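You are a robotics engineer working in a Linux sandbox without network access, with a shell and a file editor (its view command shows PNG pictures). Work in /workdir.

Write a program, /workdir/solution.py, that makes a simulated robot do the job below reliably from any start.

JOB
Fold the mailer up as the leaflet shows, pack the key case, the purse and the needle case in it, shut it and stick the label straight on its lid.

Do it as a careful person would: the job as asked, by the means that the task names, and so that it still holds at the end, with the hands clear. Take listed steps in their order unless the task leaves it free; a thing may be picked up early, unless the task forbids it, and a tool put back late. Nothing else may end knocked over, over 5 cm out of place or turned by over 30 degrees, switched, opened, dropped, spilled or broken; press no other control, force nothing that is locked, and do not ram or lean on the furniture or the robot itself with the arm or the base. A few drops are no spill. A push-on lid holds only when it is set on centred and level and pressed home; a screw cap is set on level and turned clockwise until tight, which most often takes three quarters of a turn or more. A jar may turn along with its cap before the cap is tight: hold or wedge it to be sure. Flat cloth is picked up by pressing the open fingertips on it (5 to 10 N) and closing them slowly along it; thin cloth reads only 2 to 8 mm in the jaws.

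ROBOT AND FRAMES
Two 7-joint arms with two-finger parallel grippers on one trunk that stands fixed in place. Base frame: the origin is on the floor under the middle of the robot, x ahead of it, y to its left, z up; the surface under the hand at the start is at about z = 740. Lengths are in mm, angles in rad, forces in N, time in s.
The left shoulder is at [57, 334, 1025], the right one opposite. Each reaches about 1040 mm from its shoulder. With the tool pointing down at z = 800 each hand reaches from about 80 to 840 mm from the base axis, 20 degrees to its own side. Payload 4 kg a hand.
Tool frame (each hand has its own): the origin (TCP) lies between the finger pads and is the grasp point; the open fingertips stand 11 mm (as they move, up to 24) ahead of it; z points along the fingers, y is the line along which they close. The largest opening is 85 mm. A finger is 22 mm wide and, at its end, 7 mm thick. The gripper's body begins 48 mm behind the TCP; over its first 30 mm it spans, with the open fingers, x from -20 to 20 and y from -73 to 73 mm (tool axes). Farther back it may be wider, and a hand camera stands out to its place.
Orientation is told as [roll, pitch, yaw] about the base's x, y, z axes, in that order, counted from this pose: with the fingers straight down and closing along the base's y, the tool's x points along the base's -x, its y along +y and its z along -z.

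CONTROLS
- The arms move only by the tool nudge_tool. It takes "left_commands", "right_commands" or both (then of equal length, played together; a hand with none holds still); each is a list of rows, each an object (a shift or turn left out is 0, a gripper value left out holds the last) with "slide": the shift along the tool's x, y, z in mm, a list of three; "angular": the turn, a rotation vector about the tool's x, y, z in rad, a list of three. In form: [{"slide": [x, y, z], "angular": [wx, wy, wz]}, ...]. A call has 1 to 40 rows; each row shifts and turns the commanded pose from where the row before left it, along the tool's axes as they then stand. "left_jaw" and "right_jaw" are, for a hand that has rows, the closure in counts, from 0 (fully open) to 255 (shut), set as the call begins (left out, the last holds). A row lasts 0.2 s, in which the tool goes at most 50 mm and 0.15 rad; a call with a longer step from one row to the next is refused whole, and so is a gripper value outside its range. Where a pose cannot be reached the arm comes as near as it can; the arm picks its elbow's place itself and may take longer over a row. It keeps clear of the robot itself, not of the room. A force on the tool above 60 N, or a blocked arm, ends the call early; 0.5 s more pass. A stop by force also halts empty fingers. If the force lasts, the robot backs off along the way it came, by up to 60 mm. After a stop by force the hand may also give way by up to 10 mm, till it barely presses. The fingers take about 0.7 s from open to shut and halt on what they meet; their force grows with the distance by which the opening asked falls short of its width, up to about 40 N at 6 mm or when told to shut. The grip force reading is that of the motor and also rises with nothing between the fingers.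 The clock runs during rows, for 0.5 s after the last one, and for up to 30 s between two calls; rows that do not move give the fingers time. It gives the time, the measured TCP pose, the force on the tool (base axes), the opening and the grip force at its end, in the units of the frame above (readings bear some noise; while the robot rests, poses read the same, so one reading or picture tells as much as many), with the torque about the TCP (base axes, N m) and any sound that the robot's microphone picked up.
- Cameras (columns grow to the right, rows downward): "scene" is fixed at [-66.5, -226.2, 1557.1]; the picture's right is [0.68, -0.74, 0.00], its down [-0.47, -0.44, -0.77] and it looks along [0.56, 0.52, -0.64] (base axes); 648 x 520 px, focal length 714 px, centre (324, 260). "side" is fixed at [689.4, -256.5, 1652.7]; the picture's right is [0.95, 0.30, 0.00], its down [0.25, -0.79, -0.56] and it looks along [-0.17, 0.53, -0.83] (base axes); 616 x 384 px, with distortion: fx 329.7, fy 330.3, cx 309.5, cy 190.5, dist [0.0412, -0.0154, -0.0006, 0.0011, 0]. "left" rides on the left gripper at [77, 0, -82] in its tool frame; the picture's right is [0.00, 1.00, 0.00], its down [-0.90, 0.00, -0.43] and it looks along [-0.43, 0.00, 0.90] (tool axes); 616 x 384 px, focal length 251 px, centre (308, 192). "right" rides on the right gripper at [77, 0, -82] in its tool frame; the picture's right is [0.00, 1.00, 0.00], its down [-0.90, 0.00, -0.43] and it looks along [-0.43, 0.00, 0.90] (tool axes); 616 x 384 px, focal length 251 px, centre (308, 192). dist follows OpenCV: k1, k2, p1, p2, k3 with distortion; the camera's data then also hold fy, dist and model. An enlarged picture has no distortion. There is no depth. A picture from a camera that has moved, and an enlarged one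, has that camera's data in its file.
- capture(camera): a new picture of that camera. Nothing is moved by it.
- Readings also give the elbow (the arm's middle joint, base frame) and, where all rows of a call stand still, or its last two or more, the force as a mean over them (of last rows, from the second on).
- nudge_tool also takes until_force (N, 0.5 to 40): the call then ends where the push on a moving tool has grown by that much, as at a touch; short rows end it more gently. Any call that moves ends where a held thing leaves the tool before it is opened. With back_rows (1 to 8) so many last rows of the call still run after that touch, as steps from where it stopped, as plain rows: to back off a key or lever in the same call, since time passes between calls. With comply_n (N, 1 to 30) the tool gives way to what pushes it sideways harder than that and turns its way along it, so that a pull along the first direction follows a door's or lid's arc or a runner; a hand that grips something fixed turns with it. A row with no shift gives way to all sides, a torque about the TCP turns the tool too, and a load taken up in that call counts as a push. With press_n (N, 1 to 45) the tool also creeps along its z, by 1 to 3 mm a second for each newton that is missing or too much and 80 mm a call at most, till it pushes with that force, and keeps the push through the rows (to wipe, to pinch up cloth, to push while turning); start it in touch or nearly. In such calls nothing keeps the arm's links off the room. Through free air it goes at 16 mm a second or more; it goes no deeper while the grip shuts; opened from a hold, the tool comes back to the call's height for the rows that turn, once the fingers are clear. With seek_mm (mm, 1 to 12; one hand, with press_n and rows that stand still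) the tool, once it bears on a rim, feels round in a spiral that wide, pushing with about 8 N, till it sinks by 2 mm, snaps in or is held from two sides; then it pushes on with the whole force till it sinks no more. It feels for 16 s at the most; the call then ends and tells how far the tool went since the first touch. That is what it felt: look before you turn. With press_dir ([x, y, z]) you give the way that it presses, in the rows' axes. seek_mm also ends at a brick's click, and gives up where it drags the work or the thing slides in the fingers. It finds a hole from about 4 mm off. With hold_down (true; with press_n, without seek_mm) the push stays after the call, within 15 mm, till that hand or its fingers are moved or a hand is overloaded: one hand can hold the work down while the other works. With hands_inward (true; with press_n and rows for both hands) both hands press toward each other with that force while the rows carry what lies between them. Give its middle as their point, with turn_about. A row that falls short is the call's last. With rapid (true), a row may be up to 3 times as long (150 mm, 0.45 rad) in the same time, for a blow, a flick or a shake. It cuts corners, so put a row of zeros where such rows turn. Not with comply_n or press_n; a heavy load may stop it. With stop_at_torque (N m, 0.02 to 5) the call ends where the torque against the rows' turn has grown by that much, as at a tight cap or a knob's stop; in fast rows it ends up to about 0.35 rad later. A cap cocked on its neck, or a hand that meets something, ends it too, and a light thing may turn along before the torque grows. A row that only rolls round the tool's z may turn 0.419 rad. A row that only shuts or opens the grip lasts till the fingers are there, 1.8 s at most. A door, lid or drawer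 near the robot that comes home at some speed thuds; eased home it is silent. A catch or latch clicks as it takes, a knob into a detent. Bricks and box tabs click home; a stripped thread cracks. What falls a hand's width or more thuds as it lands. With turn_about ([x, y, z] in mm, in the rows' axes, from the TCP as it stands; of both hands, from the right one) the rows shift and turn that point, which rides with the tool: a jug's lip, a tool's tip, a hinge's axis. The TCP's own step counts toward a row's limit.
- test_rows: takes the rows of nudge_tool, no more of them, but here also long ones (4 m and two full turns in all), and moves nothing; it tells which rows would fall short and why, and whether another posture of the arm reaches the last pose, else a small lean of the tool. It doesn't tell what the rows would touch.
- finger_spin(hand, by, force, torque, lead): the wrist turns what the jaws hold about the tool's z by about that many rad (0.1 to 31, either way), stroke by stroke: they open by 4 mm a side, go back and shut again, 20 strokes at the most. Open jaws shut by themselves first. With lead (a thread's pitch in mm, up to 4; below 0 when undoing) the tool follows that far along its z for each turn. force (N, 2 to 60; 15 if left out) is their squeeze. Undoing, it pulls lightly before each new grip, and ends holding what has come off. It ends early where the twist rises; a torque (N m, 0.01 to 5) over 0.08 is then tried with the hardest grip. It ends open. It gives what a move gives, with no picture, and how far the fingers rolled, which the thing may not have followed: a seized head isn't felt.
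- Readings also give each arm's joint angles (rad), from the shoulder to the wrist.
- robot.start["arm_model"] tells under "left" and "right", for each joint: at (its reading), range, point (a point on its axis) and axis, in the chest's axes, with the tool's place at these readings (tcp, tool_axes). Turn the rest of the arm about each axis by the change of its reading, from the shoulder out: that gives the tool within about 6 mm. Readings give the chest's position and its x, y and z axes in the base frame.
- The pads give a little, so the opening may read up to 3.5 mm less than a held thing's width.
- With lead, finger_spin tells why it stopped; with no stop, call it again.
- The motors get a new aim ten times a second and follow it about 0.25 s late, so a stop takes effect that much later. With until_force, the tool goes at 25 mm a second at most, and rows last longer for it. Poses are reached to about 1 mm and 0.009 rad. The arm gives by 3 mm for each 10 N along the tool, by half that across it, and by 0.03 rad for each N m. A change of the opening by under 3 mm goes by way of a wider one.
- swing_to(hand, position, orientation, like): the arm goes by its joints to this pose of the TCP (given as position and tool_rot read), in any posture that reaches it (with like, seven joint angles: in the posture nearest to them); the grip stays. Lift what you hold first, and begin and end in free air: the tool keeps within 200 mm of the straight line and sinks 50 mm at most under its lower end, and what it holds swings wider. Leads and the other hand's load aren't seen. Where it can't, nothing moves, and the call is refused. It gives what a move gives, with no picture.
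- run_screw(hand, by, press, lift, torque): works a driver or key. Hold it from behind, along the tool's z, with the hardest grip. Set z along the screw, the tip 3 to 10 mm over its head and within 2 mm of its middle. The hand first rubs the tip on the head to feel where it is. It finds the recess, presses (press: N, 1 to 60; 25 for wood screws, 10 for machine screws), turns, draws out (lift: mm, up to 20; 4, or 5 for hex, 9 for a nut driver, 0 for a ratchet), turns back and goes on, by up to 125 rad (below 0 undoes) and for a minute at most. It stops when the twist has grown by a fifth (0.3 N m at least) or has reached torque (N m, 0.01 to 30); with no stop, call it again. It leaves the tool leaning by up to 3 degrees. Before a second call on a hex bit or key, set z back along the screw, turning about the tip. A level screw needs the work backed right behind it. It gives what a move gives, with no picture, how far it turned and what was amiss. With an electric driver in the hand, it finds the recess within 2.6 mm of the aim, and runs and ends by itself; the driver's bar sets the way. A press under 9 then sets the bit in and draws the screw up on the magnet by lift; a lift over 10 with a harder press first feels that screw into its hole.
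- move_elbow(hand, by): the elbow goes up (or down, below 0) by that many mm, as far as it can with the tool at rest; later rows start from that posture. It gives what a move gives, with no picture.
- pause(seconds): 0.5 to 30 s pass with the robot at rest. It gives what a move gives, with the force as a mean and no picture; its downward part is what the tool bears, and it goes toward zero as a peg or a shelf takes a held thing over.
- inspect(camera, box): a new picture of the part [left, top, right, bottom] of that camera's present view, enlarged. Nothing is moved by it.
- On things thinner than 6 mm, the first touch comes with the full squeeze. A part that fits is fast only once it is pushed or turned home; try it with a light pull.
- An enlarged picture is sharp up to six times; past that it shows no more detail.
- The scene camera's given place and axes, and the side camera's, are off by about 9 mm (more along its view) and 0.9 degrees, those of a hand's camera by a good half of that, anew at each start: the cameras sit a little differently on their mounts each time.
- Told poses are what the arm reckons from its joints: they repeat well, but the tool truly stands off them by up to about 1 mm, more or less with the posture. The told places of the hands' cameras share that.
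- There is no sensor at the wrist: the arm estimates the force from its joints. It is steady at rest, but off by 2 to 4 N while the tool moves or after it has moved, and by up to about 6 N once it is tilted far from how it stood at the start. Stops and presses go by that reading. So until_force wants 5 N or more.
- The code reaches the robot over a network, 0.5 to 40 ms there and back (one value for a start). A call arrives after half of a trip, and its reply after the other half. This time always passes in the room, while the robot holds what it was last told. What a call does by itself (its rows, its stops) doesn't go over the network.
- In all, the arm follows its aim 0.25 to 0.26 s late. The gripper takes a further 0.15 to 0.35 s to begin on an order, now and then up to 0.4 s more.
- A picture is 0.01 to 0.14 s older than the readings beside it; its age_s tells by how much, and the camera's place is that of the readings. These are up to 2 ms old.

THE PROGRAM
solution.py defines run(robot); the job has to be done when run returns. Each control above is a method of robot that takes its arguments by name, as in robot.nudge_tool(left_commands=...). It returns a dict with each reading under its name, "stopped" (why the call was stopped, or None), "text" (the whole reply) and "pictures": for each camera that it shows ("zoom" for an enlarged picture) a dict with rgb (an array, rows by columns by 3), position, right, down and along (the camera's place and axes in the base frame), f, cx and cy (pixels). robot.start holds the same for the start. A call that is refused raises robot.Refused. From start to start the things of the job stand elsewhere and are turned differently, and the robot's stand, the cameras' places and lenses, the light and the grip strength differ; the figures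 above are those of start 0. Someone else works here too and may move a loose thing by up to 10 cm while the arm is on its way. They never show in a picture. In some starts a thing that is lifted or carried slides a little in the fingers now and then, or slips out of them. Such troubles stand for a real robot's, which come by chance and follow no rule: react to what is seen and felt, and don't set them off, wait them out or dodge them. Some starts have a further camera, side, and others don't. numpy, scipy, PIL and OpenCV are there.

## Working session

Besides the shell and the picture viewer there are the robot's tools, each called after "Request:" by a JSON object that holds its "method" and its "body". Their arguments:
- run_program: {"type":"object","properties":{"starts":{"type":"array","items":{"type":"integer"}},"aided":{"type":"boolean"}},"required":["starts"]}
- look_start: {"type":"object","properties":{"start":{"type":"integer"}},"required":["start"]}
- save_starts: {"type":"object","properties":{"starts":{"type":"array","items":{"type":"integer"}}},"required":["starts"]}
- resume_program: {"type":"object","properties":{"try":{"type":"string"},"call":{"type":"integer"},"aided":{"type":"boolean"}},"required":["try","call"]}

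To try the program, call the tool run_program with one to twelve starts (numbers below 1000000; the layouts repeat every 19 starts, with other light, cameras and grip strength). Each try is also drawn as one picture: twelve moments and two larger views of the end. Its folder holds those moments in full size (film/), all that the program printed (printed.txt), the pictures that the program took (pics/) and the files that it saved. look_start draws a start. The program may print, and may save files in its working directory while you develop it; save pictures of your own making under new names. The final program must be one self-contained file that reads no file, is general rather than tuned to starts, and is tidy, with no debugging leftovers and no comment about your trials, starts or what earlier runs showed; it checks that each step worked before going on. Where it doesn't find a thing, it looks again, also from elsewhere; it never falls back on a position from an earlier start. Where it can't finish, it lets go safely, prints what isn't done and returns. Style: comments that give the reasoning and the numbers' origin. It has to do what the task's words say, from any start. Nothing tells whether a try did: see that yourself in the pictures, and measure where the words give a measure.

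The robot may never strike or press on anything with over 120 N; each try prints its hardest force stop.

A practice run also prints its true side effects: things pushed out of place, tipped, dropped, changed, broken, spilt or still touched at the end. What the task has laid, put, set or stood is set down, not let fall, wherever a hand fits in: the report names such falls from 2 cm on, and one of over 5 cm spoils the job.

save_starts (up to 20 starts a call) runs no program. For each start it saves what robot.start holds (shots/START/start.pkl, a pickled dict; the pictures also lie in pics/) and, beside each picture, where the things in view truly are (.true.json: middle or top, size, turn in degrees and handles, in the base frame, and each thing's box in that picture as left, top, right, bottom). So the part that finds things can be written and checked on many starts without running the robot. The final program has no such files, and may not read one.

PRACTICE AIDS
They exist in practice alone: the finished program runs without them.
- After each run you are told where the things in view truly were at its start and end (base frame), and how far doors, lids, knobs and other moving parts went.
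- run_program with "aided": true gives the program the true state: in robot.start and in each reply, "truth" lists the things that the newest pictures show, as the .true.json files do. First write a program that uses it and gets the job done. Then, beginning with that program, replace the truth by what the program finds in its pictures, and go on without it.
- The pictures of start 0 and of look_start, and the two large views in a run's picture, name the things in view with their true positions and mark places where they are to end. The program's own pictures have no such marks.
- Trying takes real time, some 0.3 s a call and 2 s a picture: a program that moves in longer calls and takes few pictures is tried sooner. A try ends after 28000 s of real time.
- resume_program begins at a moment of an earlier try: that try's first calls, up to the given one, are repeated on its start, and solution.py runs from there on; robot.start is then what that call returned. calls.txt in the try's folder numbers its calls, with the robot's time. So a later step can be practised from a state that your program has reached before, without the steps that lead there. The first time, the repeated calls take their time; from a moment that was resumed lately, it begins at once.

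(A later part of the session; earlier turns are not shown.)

```bash
cd /workdir && cat src/a_motion.py src/b_model.py
```

```text
import re

import cv2
import numpy as np
from scipy.spatial.transform import Rotation

HANDS = ('left', 'right')
SIDE = {'left': -1, 'right': 1}
SHOULDER = {'left': np.array([60., 327, 1025]), 'right': np.array([60., -327, 1025])}
TIP = 24.0            # the shut fingertips stand this far ahead of the TCP
WRIST = 331.0         # and this far ahead of the wrist
CARD = 3.0            # thickness of the board; its creases lie at half of that


class Failed(Exception):
    """A step that could not be done."""


def attempts(failure, count=3):
    """Counts the tries of a step; a loop over them that is never left early fails."""
    yield from range(count)
    raise Failed(failure)


def sind(a):
    return np.sin(np.radians(a))


def cosd(a):
    return np.cos(np.radians(a))


def vec(*a):
    return np.array(a, float)


def unit(v):
    return np.asarray(v, float) / np.linalg.norm(v)


def dot(a, b):
    return (a * b).sum(-1)


def wrap(a, period=360.0):
    return (a + period / 2) % period - period / 2


def turn(rotvec):
    return cv2.Rodrigues(np.asarray(rotvec, float))[0]


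def turn_z(a):
    return turn([0, 0, np.radians(a)])


# A pose is six numbers: where the shut fingertips are (x, y, z), how many degrees the hand
# leans from upright toward x and toward y, and the bearing of the tool's x (the camera's side).
# Poses are blended number by number, so the wrist always turns the way that is meant.

def axes_of(pose):
    return turn(np.radians([-pose[4], pose[3], 0])) @ turn_z(pose[5]) @ np.diag([1., -1, -1])


def tcp_of(pose):
    return pose[:3] - TIP * axes_of(pose)[:, 2]


def pose_from(tcp, axes, near_spin):
    up = -axes[:, 2]
    lean = up[:2] / max(np.hypot(*up[:2]), 1e-9) * np.degrees(np.arccos(np.clip(up[2], -1, 1)))
    x = turn(np.radians([lean[1], -lean[0], 0])) @ axes[:, 0]
    spin = near_spin + wrap(np.degrees(np.arctan2(x[1], x[0])) - near_spin)
    return np.r_[tcp + TIP * axes[:, 2], lean, spin]


def wrist_of(pose):
    return pose[:3] - WRIST * axes_of(pose)[:, 2]


def stretch(hand, pose):
    """How far the wrist is from the shoulder. The elbow allows 240 to 734 mm."""
    return np.linalg.norm(wrist_of(pose) - SHOULDER[hand])


def excess(value, limit, scale):
    """A cost that is 0 up to the limit, and 1 at `scale` beyond it."""
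    return (np.maximum(0.0, value - limit) / scale) ** 2


def stretch_cost(distance):
    return excess(np.abs(distance - 487), 232, 5)      # keeps 15 mm from the elbow's limits


def strain(hand, *poses):
    return sum(stretch_cost(stretch(hand, pose)) for pose in poses)


def shortening(opening):
    """How much farther back the fingertips stand than when shut: 13 mm when wide open."""
    return 13 * (opening / 85) ** 2.2


def raised(pose, dz):
    return pose + vec(0, 0, dz, 0, 0, 0)


def swung(pose, pivot, degrees):
    """The pose turned about a point by a rotation vector."""
    rotation = turn(np.radians(degrees))
    return pose_from(pivot + rotation @ (tcp_of(pose) - pivot), rotation @ axes_of(pose), pose[5])


# Corners of the shut fingers' end, from the tip, in tool axes: the pads and their backing.
TIP_CORNERS = np.array([[sx * x, sy * y, z] for x, y, z in ((11, 6.3, 0), (7, 12.5, -6.5))
                        for sx in (-1, 1) for sy in (-1, 1)])


def touching(point, normal, hold, pads_only=False):
    """The pose in which the fingers' foremost corner along `normal` lies at `point`.

    `hold` is (lean, lean, spin). Across the normal, level, the fingers stay centred on the point.
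    """
    corners = (TIP_CORNERS[:4] if pads_only else TIP_CORNERS) @ axes_of(np.r_[0, 0, 0, hold]).T
    depth = corners @ unit(normal)
    weight = np.exp((depth - depth.max()) / 0.5)
    offset = weight @ corners / weight.sum()
    offset += unit(normal) * (depth.max() - offset @ unit(normal))
    across = np.cross(normal, [0, 0, 1])
    if np.linalg.norm(across) > 1e-3:
        offset -= unit(across) * (offset @ unit(across))
    else:
        offset[:2] = 0
    return np.r_[point - offset, hold]


class Arms:
    """Both arms: turns lists of poses into the rows of nudge_tool."""

    def __init__(self, robot):
        self.robot = robot
        self.reading = robot.start
        self.heard = []
        self.ahead = {}      # what is left of the last move
        self.aim = {hand: self.pose(hand, 90.0) for hand in HANDS}

    def note(self, reply):
        if 'left_position' in reply:
            self.reading = reply
        self.heard += re.findall(r'[^\n]*(?:click|thud|crack|sound)[^\n]*', reply['text'])
        return reply

    def pose(self, hand, near_spin=None):
        axes = Rotation.from_euler('xyz', self.reading[hand + '_tool_rot']).as_matrix() @ np.diag([-1., 1, -1])
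        return pose_from(np.array(self.reading[hand + '_position'], float), axes,
                         self.aim[hand][5] if near_spin is None else near_spin)

    def force(self, hand):
        return np.array(self.reading[hand + '_contact_force'], float)

    def width(self, hand):
        return self.reading[hand + '_grip_width']

    def rows(self, paths, speed, spin_rate):
        """Rows for hands that pass their n-th poses together, and the pose that each row heads for."""
        at = {hand: self.aim[hand] for hand in paths}
        rows, legs = {hand: [] for hand in paths}, []
        for leg in range(max(map(len, paths.values()))):
            goal = {hand: path[min(leg, len(path) - 1)] for hand, path in paths.items()}
            seconds = 0.0
            for hand in paths:
                change = np.abs(goal[hand] - at[hand])
                # A row turns 0.15 rad at most (43 degrees a second), a pure roll 0.419 rad.
                rate = spin_rate or (115.0 if change[:5].max() < 1e-6 else 42.0)
                seconds = max(seconds, np.linalg.norm(tcp_of(goal[hand]) - tcp_of(at[hand])) / speed,
                              (np.hypot(*change[3:5]) + change[5]) / rate)
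            count = max(1, int(np.ceil(seconds / 0.2 - 1e-6)))     # a row lasts 0.2 s
            for hand in paths:
                steps = np.linspace(at[hand], goal[hand], count + 1)
                for a, b in zip(steps, steps[1:]):
                    axes = axes_of(a)
                    rows[hand].append({'slide': (axes.T @ (tcp_of(b) - tcp_of(a))).tolist(),
                                       'angular': Rotation.from_matrix(axes.T @ axes_of(b)).as_rotvec().tolist()})
            at, legs = goal, legs + [leg] * count
        return rows, legs

    def reaches(self, hand, path):
        """Whether the arm gets to the end of the path."""
        rows = self.rows({hand: path}, speed=400, spin_rate=100)[0][hand]
        short = re.search(r'fall short: ([^(]*)', self.robot.test_rows(**{hand + '_commands': rows})['text'])
        return not short or str(len(rows)) not in re.findall(r'\d+', short[1])

    def play(self, paths, speed, spin_rate, wait, options):
        """Sends the rows, 40 to a call; gives why they were stopped, or None, and the poses not yet passed."""
        rows, legs = self.rows(paths, speed, spin_rate)
        for first in range(0, len(legs) + wait, 40):
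            reply = self.note(self.robot.nudge_tool(**options, **{
                hand + '_commands': (steps + [{'slide': [0, 0, 0]}] * wait)[first:first + 40] for hand, steps in rows.items()}))
            short = re.search(r'.*short by.*', reply['text'])
            stopped = reply['stopped'] or (short and short[0])
            if stopped:
                row = re.search(r'row (\d+)', stopped)
                leg = legs[min(first + int(row[1]), len(legs)) - 1] if row else legs[-1]
                return stopped, {hand: path[min(leg, len(path) - 1):] for hand, path in paths.items()}
        return None, {hand: path[-1:] for hand, path in paths.items()}

    def move(self, paths, speed=200.0, spin_rate=None, jaws=None, wait=0, loaded=False, **options):
        """Moves hands along {hand: [poses]}; jaws is {hand: opening in mm}.

        The arm is soft, so under load (`loaded`) the aim, not the reading, is where the next
        move starts from. Returns why the move was stopped, or None.
        """
        for hand, opening in (jaws or {}).items():      # a count is 0.336 mm
            options[hand + '_jaw'] = int(np.clip(round((85.3 - opening) / 0.336), 0, 255)) if opening else 255
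        self.ahead = {hand: [np.asarray(p, float) for p in path] for hand, path in paths.items()}
        nearest = np.inf
        for _ in range(40):
            count = max(map(len, self.ahead.values()))
            stopped, self.ahead = self.play(self.ahead, speed, spin_rate, wait, options)
            miss = 0.0
            for hand, path in self.ahead.items():
                now = self.pose(hand, path[0][5])
                off = np.linalg.norm((now - path[0]) * (1, 1, 1, 2, 2, 2))
                self.aim[hand] = now if stopped or 'press_n' in options or (off > 2 and not loaded) else path[0]
                miss = max(miss, off)
            if stopped and 'short by' in stopped:
                # The arm keeps heading for a pose while it gets nearer to it; within 25 mm that will do.
                if miss < nearest - 3 or max(map(len, self.ahead.values())) < count:
                    nearest = miss
                elif miss > 25:
                    return stopped
                elif count == 1:
                    return None
                else:
                    self.ahead, nearest = {hand: path[1:] or path for hand, path in self.ahead.items()}, np.inf
            elif stopped and 'left the tool' in stopped:      # card that lay against both fingers counts as held
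                wait //= 2
            else:
                break
        return stopped

    def go(self, paths, **options):
        """A move that has to get through."""
        stopped = self.move(paths, **options)
        if stopped:
            raise Failed('a move was stopped: ' + stopped[:90])

    def wait(self, seconds):
        self.note(self.robot.pause(seconds=seconds))

    def lift_elbow(self, hand):
        """The elbow drifts sideways as the wrist turns and stays there, where it may bar the other arm."""
        sideways = unit(np.cross(wrist_of(self.pose(hand)) - SHOULDER[hand], [0, 0, 1]))
        if abs((self.reading[hand + '_elbow'] - SHOULDER[hand]) @ sideways) > 70:
            self.note(self.robot.move_elbow(hand=hand, by=300))

    def flipped(self, hand):
        """Whether the wrist has gone through its straight position; it then soon meets a joint's limit."""
        joints = self.reading[hand + '_joint angles']
        return joints[5] < 0 or abs(joints[4]) > 1.5

    def swing(self, hand, pose):
        """Goes to a pose by the joints, ending with the elbow up and the wrist not flipped; tells if it found a way."""
        x, y, _ = pose[:3] - SHOULDER[hand]
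        bearing, s = np.arctan2(y, x), SIDE[hand]
        like = [s * bearing, 0.5, 0, 1.4, 0, 1.2, s * wrap(np.radians(pose[5]) - bearing, 2 * np.pi)]
        angles = Rotation.from_matrix(axes_of(pose) @ np.diag([-1., 1, -1])).as_euler('xyz')
        try:
            reply = self.note(self.robot.swing_to(hand=hand, position=tcp_of(pose).tolist(),
                                                  orientation=angles.tolist(), like=[float(q) for q in like]))
        except self.robot.Refused:
            return False
        self.aim[hand] = self.pose(hand, pose[5])
        if reply['stopped']:
            raise Failed('a move was stopped: ' + reply['stopped'][:90])
        return True

    def press(self, hand, newtons, direction=(0, 0, -1), path=None, wait=3, **options):
        way = axes_of(self.aim[hand]).T @ unit(direction)
        return self.move({hand: path or [self.aim[hand]]}, wait=wait, press_n=newtons,
                         press_dir=way.tolist(), **options)


# ---------------------------------------------------------------------------- the things

def rectangle(u0, u1, v0, v1):
    return [(u0, v0), (u1, v0), (u1, v1), (u0, v1)]


TABLE = 740.0
# Length, width and height of the things to pack, the longest first.
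ITEMS = {'key case': (95, 48, 17), 'purse': (76, 52, 18), 'needle case': (70, 40, 16)}
# The label lies on top of its feeder and juts out by 23 mm. Outlines are from the label's middle.
LABEL, LABEL_HEIGHT = rectangle(-46, 46, -46, 46), 75.0
FEEDER, FEEDER_ROOM = rectangle(-60, 60, -23, 96), rectangle(-80, 80, -60, 116)


def item_outline(name, margin=0):
    u, v = vec(*ITEMS[name][:2]) / 2 + margin
    return rectangle(-u, u, -v, v)


def both_sides(points):
    return points + [(-u, v) for u, v in points[::-1]]


# The blank, measured flat: u to the right and v toward the lid, from the middle of the bottom.
# Each panel: the panel it hangs on, a point of its crease, the way it points, its outline.
PANELS = {
    'bottom': (None, None, None, both_sides([(98.2, -61.4), (98.2, 61.4)])),
    'front': ('bottom', (0, -61.4), (0, -1), both_sides(
        [(0.1, -119.5), (7.8, -122.7), (11, -130.5), (95, -130.5), (95, -61.4)])),
    'back': ('bottom', (0, 61.4), (0, 1), both_sides([(95, 61.4), (95, 130.2)])),
    'lid': ('back', (0, 130.2), (0, 1), both_sides([(87, 130.2), (87, 249.6)])),
    'flap': ('lid', (0, 249.6), (0, 1), both_sides(
        [(82.5, 249.6), (82.5, 289), (79.5, 300), (71.5, 308.5), (60, 311.5)])),
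}
EAR = [(95, 65), (148.5, 65), (152.5, 69), (152.5, 113.5), (127.5, 127), (95, 128.3)]
SIDE_PANELS = {
    'outer': ('bottom', 98.2, [(98.2, -63.5), (167.3, -63.5), (167.3, 63.5), (98.2, 63.5)]),
    'top': ('outer', 167.3, [(167.3, -59.5), (174.1, -59.5), (174.1, 59.5), (167.3, 59.5)]),
    'inner': ('top', 174.1, [(174.1, -59.5), (242, -56.5), (242, -44), (245, -44), (245, -22), (242, -22),
                             (242, 22), (245, 22), (245, 44), (242, 44), (242, 56.5), (174.1, 59.5)]),
    'front ear': ('front', 95, [(u, -v) for u, v in EAR[::-1]]),
    'back ear': ('back', 95, EAR),
    'wing': ('lid', 87, [(87, 132), (103, 136), (125, 151), (140, 167), (149, 184), (149, 224), (87, 246)]),
}
OTHER = {'left': 'right', 'right': 'left'}
END = {'front': -1, 'back': 1}
PANELS.update({
    f'{side} {name}': (parent if parent in PANELS else f'{side} {parent}', (s * crease, 0), (s, 0),
                       [(s * u, v) for u, v in outline][::s])
    for side, s in SIDE.items() for name, (parent, crease, outline) in SIDE_PANELS.items()})
BLANK = [panel[3] for panel in PANELS.values()]


def panel_frames(angles):
    """For each panel, the turn and shift that take its flat outline to its folded place."""
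    frames = {'bottom': (np.eye(3), vec(0, 0, CARD / 2))}
    for name, (parent, point, way, _) in PANELS.items():
        if parent:
            fold = turn(np.radians(angles.get(name, 0.0)) * vec(way[1], -way[0], 0))
            axes, shift = frames[parent]
            point = vec(*point, 0)
            frames[name] = axes @ fold, shift + axes @ (point - fold @ point)
    return frames


def along_outline(outline, spacing):
    """Points along an anticlockwise outline, and the outward direction at each."""
    corners = np.array([(u, v, 0) for u, v in outline], float)
    points, outward = [], []
    for a, b in zip(corners, np.roll(corners, -1, 0)):
        count = int(round(np.linalg.norm(b - a) / spacing))
        points += [a + (b - a) * (i + 0.5) / count for i in range(count)]
        outward += [np.cross(unit(b - a), [0, 0, 1])] * count
    return np.array(points), np.array(outward)


def flat_map():
    """The number of the panel at each mm of the flat blank, -1 beside it; the middle is at 320, 320."""
    numbers = np.full((640, 640), -1, np.int16)
    for k, outline in enumerate(BLANK):
        cv2.fillPoly(numbers, [np.int32((np.array(outline) + 320) * 16)], k, shift=4)
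    return numbers


FLAT_MAP = flat_map()
RIMS = [along_outline(outline, 6) for outline in BLANK]
RIM_PANEL = np.concatenate([np.full(len(points), k) for k, (points, _) in enumerate(RIMS)])
RIM_POINTS, RIM_OUTWARD = (np.vstack(part) for part in zip(*RIMS))


class Place:
    """A level frame: a point and a turn about the upright, in degrees."""

    def __init__(self, x, y, yaw, z=TABLE):
        self.centre, self.yaw = vec(x, y, z), float(yaw)

    def way(self, direction):
        return np.asarray(direction, float) @ turn_z(self.yaw).T

    def point(self, points):
        return self.centre + self.way(points)

    def local(self, points):
        return (points - self.centre) @ turn_z(self.yaw)

    def out(self, pose):
        """A pose in this frame, given in the robot's."""
        pose = np.asarray(pose, float)
        return np.r_[self.point(pose[:3]), self.way([*pose[3:5], 0])[:2], pose[5] + self.yaw]

    def into(self, pose):
        return np.r_[self.local(pose[:3]), (vec(*pose[3:5], 0) @ turn_z(self.yaw))[:2], pose[5] - self.yaw]


class Mailer(Place):
    """Where the mailer is believed to lie and how far each crease is folded, in degrees."""

    def __init__(self, x, y, yaw):
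        super().__init__(x, y, yaw)
        self.angles = {name: 0.0 for name in PANELS if name != 'bottom'}

    def frames(self):
        axes, shifts = (np.array(part) for part in zip(*panel_frames(self.angles).values()))
        return turn_z(self.yaw) @ axes, self.point(shifts)

    def rim(self):
        """Points along the panels' edges and creases, in the robot's frame."""
        axes, shifts = self.frames()
        return np.einsum('nij,nj->ni', axes[RIM_PANEL], RIM_POINTS) + shifts[RIM_PANEL]

    def first_met(self, eye, points):
        """The number of the first panel on the sight line through each point, -1 for none."""
        nearest, met = np.full(len(points), np.inf), np.full(len(points), -1)
        for k, (axes, shift) in enumerate(zip(*self.frames())):
            start, rays = (eye - shift) @ axes, (points - eye) @ axes
            reach = -start[2] / np.where(rays[:, 2] == 0, 1e-9, rays[:, 2])
            u, v = np.clip(start[:2] + reach[:, None] * rays[:, :2] + 320.5, 0, 639).astype(int).T
            hit = (reach > 0) & (reach < nearest) & (FLAT_MAP[v, u] == k)
            nearest[hit], met[hit] = reach[hit], k
        return met

    def seen_edges(self, eye):
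        """The rim points that show as edges from `eye`.

        Gives their numbers, the shift from the middle of the board to its outline, the
        direction across each edge, and whether more card lies behind it.
        """
        axes, points = self.frames()[0], self.rim()
        normal, outward = axes[RIM_PANEL, :, 2], np.einsum('nij,nj->ni', axes[RIM_PANEL], RIM_OUTWARD)
        across = np.cross(points - eye, np.cross(normal, outward))
        size = np.linalg.norm(across, axis=1)
        across *= (np.where(dot(across, outward) < 0, -1, 1) / size)[:, None]
        distance = np.linalg.norm(points - eye, axis=1)
        behind = self.first_met(eye, points + across * (2.5 + 0.01 * distance)[:, None])
        alike = (behind >= 0) & (np.abs(dot(axes[behind, :, 2], normal)) > cosd(20))
        shown = (self.first_met(eye, points - 2 * outward) == RIM_PANEL) & ~alike & (size > 0.4 * distance)
        shift = normal * (np.sign(dot(normal, across)) * CARD / 2)[:, None]
        return np.flatnonzero(shown), shift[shown], across[shown], behind[shown] >= 0
```

```bash
cd /workdir && cat src/c_vision.py src/d_poses.py
```

```text
# ---------------------------------------------------------------------------- seeing

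# A hand's camera in tool axes: its place, and its right, down and viewing directions as columns.
CAMERA_AT, CAMERA_AXES = vec(77, 0, -82), np.array([[0, -0.903, -0.43], [1, 0, 0], [0, -0.43, 0.903]])
CELL = 4.0            # maps of the table have cells of this size; rows go with y, columns with x
GRID = np.stack(np.meshgrid(np.arange(120, 1080, CELL), np.arange(-480, 960, CELL)), -1)


def ramp(value, low, high):
    return np.clip((value - low) / (high - low), 0, 1)


def disc(radius):
    return cv2.getStructuringElement(cv2.MORPH_ELLIPSE, (2 * radius + 1,) * 2)


class Camera:
    """What has been learnt about a hand camera: how it sits on its mount, and the table's colour in it."""

    def __init__(self):
        self.mount = np.zeros(6)      # shift in mm and turn in degrees, in its own axes
        self.table = None


class View:
    """A picture. Colours are logarithms less the table's, which cancels the cast and most shading."""

    def __init__(self, picture, camera, opening):
        self.camera, self.f, self.middle = camera, picture['f'], vec(picture['cx'], picture['cy']) - 0.5
        self.told = vec(*picture['position']), np.array([picture[k] for k in ('right', 'down', 'along')], float).T
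        red, green, blue = np.moveaxis(np.log(picture['rgb'].astype(np.float32) + 8), -1, 0)
        # A bright camera clips the card's red; on card, red lies as far above green as green above blue.
        red = np.where(picture['rgb'][..., 0] > 248, np.maximum(red, 2 * green - blue), red)
        colours = np.dstack([np.minimum(np.minimum(red, green), blue), red - blue, green - (red + blue) / 2])
        colours = cv2.GaussianBlur(colours, (0, 0), 0.7)
        self.shown = self.beside_fingers(colours.shape[:2], opening)
        if camera.table is None:
            # Table and card fill most of the work area, and the table is the cooler of the two.
            area = (np.abs(GRID - (600, 300)) < (200, 330)).all(-1) & (self.from_above(self.shown, 0) > 0.99)
            sample = self.from_above(colours, 0)[area]
            camera.table = np.median(sample[sample[:, 1] < np.percentile(sample[:, 1], 45)], 0)
        self.colours = colours - camera.table
        self.light, self.warm, self.green = np.moveaxis(self.colours, -1, 0)

    def beside_fingers(self, shape, opening):
        """1 where the camera's own fingers and their links are not in the picture."""
        shown, y, z = np.ones(shape, np.uint8), opening / 2, TIP - shortening(opening)
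        for s in (-1, 1):
            for half, outline in ((11, [(y, z), (y + 13, z), (y + 13, z - 45), (y, z - 45)]),
                                  (15, [(y, z - 38), (y + 30, z - 42), (66, -62), (66, -80), (0, -80), (0, -52)])):
                corners = np.array([(x, s * a, b) for x in (-half, half) for a, b in outline])
                local = (corners - CAMERA_AT) @ CAMERA_AXES
                pixels = self.pixels(self.told[0] + local @ self.told[1].T)
                cv2.fillConvexPoly(shown, cv2.convexHull(np.int32(pixels)), 0)
        return np.float32(cv2.erode(shown, disc(6 if self.camera.mount.any() else 16)))

    def eye(self):
        return self.told[0] + self.told[1] @ self.camera.mount[:3]

    def pixels(self, points):
        local = (points - self.eye()) @ (self.told[1] @ turn(np.radians(self.camera.mount[3:])))
        return self.middle + self.f * local[..., :2] / np.maximum(local[..., 2:], 1e-3)

    def sample(self, image, pixels):
        return cv2.remap(np.float32(image), np.float32(np.clip(pixels, -1e4, 1e4)), None, cv2.INTER_LINEAR)

    def from_above(self, image, height, grid=GRID):
        """The image laid out on a level plane so high over the table."""
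        return self.sample(image, self.pixels(np.dstack([grid, np.full(grid.shape[:2], TABLE + height)])))

    def across(self, points, across, reach):
        """Colours on short lines across edges, a pixel apart, with the lines' directions in the picture."""
        at = self.pixels(points)
        normal = self.pixels(points + across) - at
        normal /= np.linalg.norm(normal, axis=1, keepdims=True) + 1e-9
        lines = at[:, None] + np.arange(-reach, reach + 1)[:, None] * normal[:, None]
        return self.sample(self.colours, lines), self.sample(self.shown, lines) > 0.99, normal


def is_card(colours):
    # Card is 0.55 warmer than the table; red leather is as warm, but lacks 0.3 of green.
    return ramp(colours[..., 1], 0.18, 0.38) * ramp(colours[..., 2], -0.2, -0.1)


def is_item(name, colours):
    """1 on the red key case, the green purse or the blue needle case: half way from the table's colour to its."""
    warm, green = colours[..., 1], colours[..., 2]
    return {'key case': np.minimum(ramp(-green, 0.06, 0.18), ramp(warm, 0.2, 0.4)),
            'purse': ramp(green, 0.1, 0.22),
            'needle case': ramp(-warm, 0.16, 0.32)}[name]


def mosaic(views, measure, height, grid=GRID):
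    """A measure as a map, and where any view shows it. Steep views count most: they see no side walls."""
    total = count = 0.0
    for view in views:
        eye = view.eye()
        weight = np.cos(np.arctan2(np.linalg.norm(grid - eye[:2], axis=-1), eye[2] - TABLE - height)) ** 8
        total = total + weight * view.from_above(measure(view.colours) * view.shown, height, grid)
        count = count + weight * view.from_above(view.shown, height, grid)
    return total / np.maximum(count, 1e-9), count > 0


def stamp(outlines, yaw, radius, cell=CELL):
    """Outlines, turned by yaw, filled on a square whose middle is their origin."""
    half = int(radius / cell)
    image = np.zeros((2 * half + 1,) * 2, np.uint8)
    for outline in outlines:
        cv2.fillPoly(image, [np.int32((np.array(outline) @ turn_z(yaw)[:2, :2].T / cell + half) * 16)], 1, shift=4)
    return image


def best_match(image, pattern, yaws, height=0.0, grid=GRID):
    """The place where pattern(yaw) fits the map best, and how well."""
    best = -np.inf, None
    for yaw in yaws:
        scores = cv2.filter2D(np.float32(image), -1, np.float32(pattern(yaw)), borderType=cv2.BORDER_CONSTANT)
        row, column = np.unravel_index(scores.argmax(), scores.shape)
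        if scores[row, column] > best[0]:
            best = scores[row, column], Place(*grid[row, column], yaw, TABLE + height)
    return best


def against_ring(inside, width):
    """A pattern that gives the mean inside a shape less the mean on a ring round it."""
    ring = cv2.dilate(inside, disc(width)) - inside
    return inside / inside.sum() - ring / ring.sum()


def strongest(response):
    """For each line, the offset of its strongest response, to a part of a pixel, and that response."""
    reach = response.shape[1] // 2
    rows = np.arange(len(response))
    best = 1 + (response - 0.15 * (np.arange(-reach, reach + 1) / reach) ** 2)[:, 1:-1].argmax(1)
    before, peak, after = (response[rows, best + k] for k in (-1, 0, 1))
    part = np.clip((after - before) / np.maximum(2 * (2 * peak - before - after), 1e-3), -0.5, 0.5)
    return best - reach + part, peak


def settle(numbers, spread, apply, project, match, reaches):
    """Adjusts a model's numbers till its edges lie on those in the pictures (robust least squares).

    apply(numbers) sets the model, project() gives its points' pixels, and match(reach) gives for the
    points in sight their numbers, their edges' normals, how far off the real edges lie, and weights.
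    """
    first, spread = np.array(numbers, float), np.asarray(spread, float)
    numbers = first.copy()
    for reach in reaches:
        apply(numbers)
        index, normal, miss, weight = match(reach)
        base, slopes = project()[index], []
        for step in 0.01 * np.eye(len(numbers)):
            apply(numbers + step)
            slopes.append(dot(project()[index] - base, normal) / 0.01)
        slopes, change = np.array(slopes), np.zeros(len(numbers))
        for scale in np.geomspace(reach / 2, 0.7, 6):
            weighted = slopes * weight / (1 + ((change @ slopes - miss) / scale) ** 2) ** 2
            change = np.linalg.solve(weighted @ slopes.T + np.diag(spread ** -2.0),
                                     weighted @ miss + (first - numbers) / spread ** 2)
        numbers += change
    apply(numbers)


def card_edges(mailer, view, reach):
    """How well an edge of card shows at each offset across each of the mailer's edges in sight."""
    index, shift, across, on_card = mailer.seen_edges(view.eye())
    colours, shown, normal = view.across(mailer.rim()[index] + shift, across, reach + 2)
    inside, outside = (colours[:, :-4] + colours[:, 1:-3]) / 2, (colours[:, 3:-1] + colours[:, 4:]) / 2
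    shown = shown[:, :-4] & shown[:, 4:]
    step = np.where(on_card[:, None], np.abs(inside - outside)[..., 0] / 0.35 * is_card(outside),
                    (inside - outside)[..., 1] / 0.45)
    return index, normal, np.tanh(np.maximum(step, 0)) * is_card(colours[:, :-4]) * shown, colours, shown, on_card


def fit_mailer(mailer, views, loose, cameras=(), reaches=(8, 5, 3, 2)):
    """Fits the mailer to the pictures. `loose` is {'place' or a crease: how far off it may be}."""
    creases = [name for name in loose if name != 'place']

    def apply(numbers):
        mailer.centre[:2], mailer.yaw = numbers[:2], numbers[2]
        mailer.angles.update(zip(creases, numbers[3:]))
        for camera, mount in zip(cameras, numbers[3 + len(creases):].reshape(-1, 6)):
            camera.mount = mount.copy()

    def match(reach):
        parts = []
        for k, view in enumerate(views):
            index, normal, response, _, _, on_card = card_edges(mailer, view, reach + 1)
            miss, strength = strongest(response)
            parts.append((index + k * len(RIM_PANEL), normal, miss, ramp(strength, 0.25, 0.6) * np.where(on_card, 0.3, 1)))
        return [np.concatenate(part) for part in zip(*parts)]

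    place = loose.get('place', 0.01)
    # The mounts are told to be off by about 5 mm and half a degree.
    settle(np.r_[mailer.centre[:2], mailer.yaw, [mailer.angles[name] for name in creases],
                 np.ravel([camera.mount for camera in cameras])],
           [place, place, place / 2] + [loose[name] for name in creases] + [3, 3, 6, 0.4, 0.4, 0.4] * len(cameras),
           apply, lambda: np.vstack([view.pixels(mailer.rim()) for view in views]), match, reaches)


def agreement(mailer, view, reach=2):
    """Each edge that shows where the model has it counts for it; a missing one, or table instead of card, against."""
    index, _, response, colours, shown, on_card = card_edges(mailer, view, reach)
    inside = colours[:, 0]
    missing = is_card(inside) * np.where(on_card, 0.3, 0.5)
    table = (1 - ramp(inside[:, 1], 0.1, 0.25)) * ramp(inside[:, 0], -1.2, -0.8)
    return np.sum((response.max(1) - missing - table) * shown.all(1))


def fit_crease(mailer, views, name, low, high, loose):
    """Finds how far a crease is folded, anywhere from low to high, while the `loose` parts give a little."""
    before = mailer.centre.copy(), mailer.yaw, dict(mailer.angles)

    def trial(angle):
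        mailer.centre, mailer.yaw, mailer.angles = before[0].copy(), before[1], {**before[2], name: angle}
    angles, scores = np.arange(low, high + 1, 2.0), []
    for angle in angles:
        trial(angle)
        scores.append(sum(agreement(mailer, view, 4) for view in views))
    scores, found = np.array(scores), []
    for _ in range(3):
        angle = angles[scores.argmax()]
        scores[np.abs(angles - angle) < 7] = -np.inf
        trial(angle)
        fit_mailer(mailer, views, {**loose, name: 4}, reaches=(6, 4, 2))
        found.append((sum(agreement(mailer, view) for view in views), mailer.centre, mailer.yaw, mailer.angles))
    _, mailer.centre, mailer.yaw, mailer.angles = max(found, key=lambda fit: fit[0])
    return mailer.angles[name]


def find_blank(views):
    """The flat blank, wherever it lies in the views, or None."""
    card, seen = mosaic(views, is_card, CARD)
    score, place = best_match((card - 0.5) * seen, lambda yaw: against_ring(stamp(BLANK, yaw, 350), 5),
                              range(-180, 180, 3))
    if score < 0.45:
        return None
    mailer = Mailer(*place.centre[:2], place.yaw)
    fit_mailer(mailer, views, {'place': 20})
    mailer.score = score
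    return mailer


def find_item(name, views, grid=GRID):
    """Where an item lies on the table, or None: the patch of its colour that has its size."""
    cell = grid[0, 1, 0] - grid[0, 0, 0]
    colour, _ = mosaic(views, lambda colours: is_item(name, colours), ITEMS[name][2], grid)
    colour = cv2.morphologyEx(colour, cv2.MORPH_CLOSE, disc(int(6 / cell)))      # bridges stitching and zip
    pattern = lambda yaw: against_ring(stamp([item_outline(name)], yaw, 75, cell), int(np.ceil(9 / cell)))
    score, place = best_match(colour, pattern, range(-90, 90, 10), 0, grid)
    score, place = best_match(colour, pattern, place.yaw + np.arange(-8, 9, 2), 0, grid)
    place.score = score
    return place if score > 0.4 else None


def find_label(views, grid=GRID):
    """The label on its feeder, or None: a white square with the dark feeder behind and beside it."""
    cell = grid[0, 1, 0] - grid[0, 0, 0]
    # Both are colourless; wood and card, over 0.3 warmer than the table, count as neither.
    light, _ = mosaic(views, lambda colours: np.clip(colours[..., 0], -0.5, 0.4) * (1 - ramp(colours[..., 1], 0.2, 0.35)),
                      LABEL_HEIGHT, grid)
    light = cv2.morphologyEx(light, cv2.MORPH_CLOSE, disc(int(5 / cell)))      # wipes out the print

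    def pattern(yaw):
        label = stamp([LABEL], yaw, 120, cell)
        whole = stamp([FEEDER, LABEL], yaw, 120, cell)
        feeder, ring = whole - label, cv2.dilate(whole, disc(int(12 / cell))) - whole
        return (against_ring(label, int(12 / cell)) + ring / ring.sum() - feeder / feeder.sum()) / 2
    # The label juts out toward the robot, or no hand could take it.
    _, place = best_match(light, pattern, range(-144, -35, 6), LABEL_HEIGHT, grid)
    return place if fit_label(place, [min(views, key=lambda view: np.linalg.norm(view.eye() - place.centre))]) > 0.4 else None


def fit_label(place, views, loose=10.0, slack=0.01):
    """Fits a level label's outline to the pictures; gives the share of its edge that shows there."""
    rim, outward = along_outline(LABEL, 3)

    glare = [0.0]      # white paper looks a little larger than it is

    def apply(numbers):
        place.centre, place.yaw, glare[0] = numbers[:3].copy(), numbers[3], numbers[4]

    def outline():
        return place.point(rim + glare[0] * outward)

    def match(reach):
        parts = []
        for k, view in enumerate(views):
            colours, shown, normal = view.across(outline(), place.way(outward), reach + 2)
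            # Paper is brighter than all round it. Undoing the logarithm keeps blur from shifting the edge.
            light = np.exp(colours[..., 0])
            step = (light[:, :-2] - light[:, 2:]) / light.max(1, keepdims=True) * shown[:, :-2] * shown[:, 2:]
            miss, strength = strongest(step * 2.5)
            parts.append((np.arange(len(rim)) + k * len(rim), normal, miss, ramp(strength, 0.1, 0.3)))
        return [np.concatenate(part) for part in zip(*parts)]

    settle(np.r_[place.centre, place.yaw, 0], [loose, loose, slack, loose, 1], apply,
           lambda: np.vstack([view.pixels(outline()) for view in views]), match, (10, 6, 3, 2))
    _, _, miss, weight = match(3)
    return np.mean(weight * (np.abs(miss) < 1.5))


def bare_table(view):
    """1 where the picture shows the bare table: large, smooth patches of its colour."""
    soft = cv2.GaussianBlur(view.colours, (0, 0), 1.0)
    slope = np.hypot(*np.gradient(soft, axis=(0, 1))).max(-1)
    even = (slope < 0.03) & (np.abs(soft[..., 1]) < 0.18) & (np.abs(soft[..., 2]) < 0.07) & (soft[..., 0] > -1)
    even &= soft[..., 0] + view.camera.table[0] < np.log(248 + 8)      # not white paper that dazzles the camera
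    count, patches = cv2.connectedComponents(np.uint8(even & (view.shown > 0)), connectivity=4)
    size = np.bincount(patches.ravel(), minlength=count)
    light, warm = (np.bincount(patches.ravel(), part.ravel(), count) / np.maximum(size, 1)
                   for part in (view.light, view.warm))
    good = (size > 1500) & (np.abs(light) < 0.4) & (warm < 0.08)
    good[0] = False
    return cv2.dilate(cv2.morphologyEx(np.uint8(good[patches]), cv2.MORPH_CLOSE, disc(2)), disc(2))


def obstacles(views, mailer, items, label):
    """The cells taken by things that stay where they are, and the x of the table's near edge.

    A cell is free if some camera saw the table, the blank or an item there.
    """
    votes = np.sum([view.from_above(bare_table(view), 0) for view in views], 0)
    # The floor may pass for the table in one view, but only at the edge do all of them begin to see it.
    share = votes[np.abs(GRID[:, 0, 1] - 300) < 450].mean(0)
    edge = GRID[0, np.argmax(share[4:] - share[:-4]), 0] + 4
    free = votes > 0.5
    loose = covered(mailer, BLANK)
    for name, item in items.items():
        loose |= covered(item, [item_outline(name, 15)])
    free |= cv2.dilate(np.uint8(loose), disc(3)) > 0
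    free |= GRID[..., 0] < edge + 16      # the table's edging and the air before it
    blocked = cv2.morphologyEx(np.uint8(~free), cv2.MORPH_OPEN, disc(3)) > 0      # slivers are shadows
    return blocked & ~covered(label, [FEEDER_ROOM]), edge


def covered(place, outlines):
    """The cells of the map under outlines given in a place's frame."""
    cells = np.zeros(GRID.shape[:2], np.uint8)
    for outline in outlines:
        corners = place.point([(u, v, 0) for u, v in outline])[:, :2]
        cv2.fillPoly(cells, [np.int32((corners - GRID[0, 0]) / CELL * 16)], 1, shift=4)
    return cells > 0


def grid_round(point, radius, cell):
    steps = np.arange(-radius, radius, cell)
    return np.stack(np.meshgrid(point[0] + steps, point[1] + steps), -1)


# ---------------------------------------------------------------------------- poses, in the mailer's frame

def on_panel(angles, name, u, v, face=-1):
    """A point of a panel's outer face (or its middle, with face 0), and the way into the box from it."""
    axes, shift = panel_frames(angles)[name]
    return axes @ vec(u, v, face * CARD / 2) + shift, axes[:, 2]


def above(pose, z):
    """The pose, raised if need be so that no corner of the fingertips is below z."""
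    return raised(pose, max(0.0, z - pose[2] - (TIP_CORNERS @ axes_of(pose).T)[:, 2].min()))


def backed(pose, distance):
    return pose - np.r_[distance * axes_of(pose)[:, 2], 0, 0, 0]


def leaning(sideways, forward, spin=90):
    axes = turn([0, np.radians(sideways), 0]) @ turn([np.radians(forward), 0, 0]) @ axes_of(vec(0, 0, 0, 0, 0, spin))
    return pose_from(np.zeros(3), axes, spin)[3:]


def finger_at(point, opening, hold, toward):
    """The pose that has one open finger's tip at `point`: the one on the side `toward`."""
    axes = axes_of(np.r_[0, 0, 0, hold])
    side = np.sign(axes[:, 1] @ toward)
    return np.r_[point - axes @ vec(0, side * opening / 2, -shortening(opening)), hold]


# Inside corners of the blank: before and behind each side wall, and beside the flap.
# A fingertip in each of two opposite ones holds it as in a cage, without squeezing it.
CAGES = [{hand: (s * 152.5, -63.5), OTHER[hand]: (-s * u, v)}
         for u, v in ((152.5, 63.5), (82.5, 249.6)) for s in (1, -1) for hand in HANDS]


def in_corner(corner, spin, play, z):
    half = np.abs(turn_z(spin)[:2, :2]) @ TIP_CORNERS[3, :2]
    return np.r_[corner + np.sign(corner) * (half + play), z, 0, 0, spin]


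def round_side_crease(s, radius, angle):
    return vec(s * (98.2 + radius * cosd(angle)), 0, CARD / 2 + radius * sind(angle))


def hook_path(s, steps):
    """The lower finger of a hand that leans out 45 degrees, as a hook under a side strip."""
    return [finger_at(round_side_crease(s, *step), 70, leaning(s * 45, 0), (s, 0, 0)) for step in steps]


def roll_pose(s, curl, opening):
    """The inner finger bears on the inner wall, curled so far past upright; the outer one backs the outer wall."""
    lean = np.interp(curl, (45, 90, 120, 155), (50, 30, 15, 0))
    crease = vec(98.2 - 6.8 * sind(curl / 2), 70.6 + 6.8 * cosd(curl / 2)) + 1.5 * vec(cosd(curl), sind(curl))
    u = 100.2 - opening * cosd(lean)
    z = crease[1] + (crease[0] - u) * cosd(curl) / sind(curl) if curl < 160 else 0
    return finger_at(vec(s * u, 0, max(z, 33)), opening, leaning(s * lean, np.interp(lean, (30, 50), (20, 8))), (-s, 0, 0))


def lid_angles(back, tilt, **more):
    """The creases with the lid tilted so far from upright toward the front."""
    return {'back': back, 'lid': 90 - back + tilt, **more}


def wing_pose(side, back, tilt, fold):
    """Pinching a wing over its upper edge, 42 mm from its crease, with the camera inward."""
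    s, name = SIDE[side], side + ' wing'
    axes, shift = panel_frames(lid_angles(back, tilt, **{name: fold}))[name]
    x, z = axes @ vec(-s, 0, 0), axes @ vec(0, -1, 0)
    tip = axes @ vec(s * (87 + 42), 130.2 + 84, 0) + shift
    return pose_from(tip - TIP * z, np.stack([x, np.cross(z, x), z], 1), 90)


def fork_pose(back, tilt, fold, aslant=1.0):
    """The right hand lying along the flap's crease, with the flap's corner between its fingers.

    It slopes by 12 degrees to keep its wrist 230 mm over the table; with `aslant` 0, only within the flap's plane.
    """
    axes, shift = panel_frames(lid_angles(back, tilt, flap=fold))['flap']
    z, normal = vec(-cosd(12), 0, -sind(12)), axes[:, 2]
    z = unit(z - (1 - aslant) * (z @ normal) * normal)
    x = unit(np.cross(z, normal))
    tip = axes @ vec(62, 249.6 + 50, 0) + shift
    return pose_from(tip - TIP * z, np.stack([x, np.cross(z, x), z], 1), 90)


SPAN = 62      # the opening with which one finger bears on the flap and the other on the lid


def tuck_pose(back, tilt, fold):
    reach = np.interp(tilt + fold, (125, 162, 178), (48, 43, 31))
    point, _ = on_panel(lid_angles(back, tilt, flap=fold), 'flap', -15, 249.6 + reach)
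    rise = (reach + CARD / 2 * np.tan(np.radians(fold / 2))) * sind(fold)
    lean = max(0.0, np.degrees(np.arcsin(rise / SPAN)) + tilt - 90)
    point = point + vec(0, np.interp(tilt + fold, (80, 100), (6.5, 0)), 0)
    return finger_at(point, SPAN, (0, -lean, 180), (0, -1, 0))


def lid_pose(back, tilt, reach, lean):
    """The rear finger on the lid, so far from its crease."""
    return finger_at(on_panel(lid_angles(back, tilt), 'lid', -15, 130.2 + reach)[0], SPAN, (0, -lean, 180), (0, 1, 0))


PITCH = 20.0      # the hand comes down to the label at this angle, to pass over what stands before the feeder


def label_pose(roll, askew):
    """In the label's frame: its left front corner pinched, and bent up by `roll` a third of the way in."""
    axes = turn_z(askew) @ turn([np.radians(-2), 0, 0]) @ np.array([[-1., 0, 0], [0, 0, 1], [0, 1, 0]]).T
    return swung(pose_from(vec(-32, -33, 0.8) - TIP * axes[:, 2], axes, 180), vec(0, -15.3, 0.5), (-roll, 0, 0))


def astride(point, spin, lean):
    """The pose for taking an item, with the hand leaning along it, away from the camera's side."""
    return vec(*point[:2], TABLE + 2, -lean * cosd(spin), -lean * sind(spin), spin)


def grips(item, lean):
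    """The two ways round for the left hand to take an item, the easier first."""
    x, y, _ = SHOULDER['left'] - item.centre
    base = np.degrees(np.arctan2(y, x)) % 360
    # The last joint can't turn the camera past the arm's own base; the wrist is most at ease half stretched.
    spins = base - 180 + wrap(item.yaw + vec(0, 180) - base + 180)
    return sorted((astride(item.centre, spin, lean) for spin in spins),
                  key=lambda pose: (abs(stretch('left', pose) - 487) + 100 * strain('left', pose, raised(pose, 100))
                                    + 8 * max(0, abs(pose[5] - base + 180) - 140)))
```

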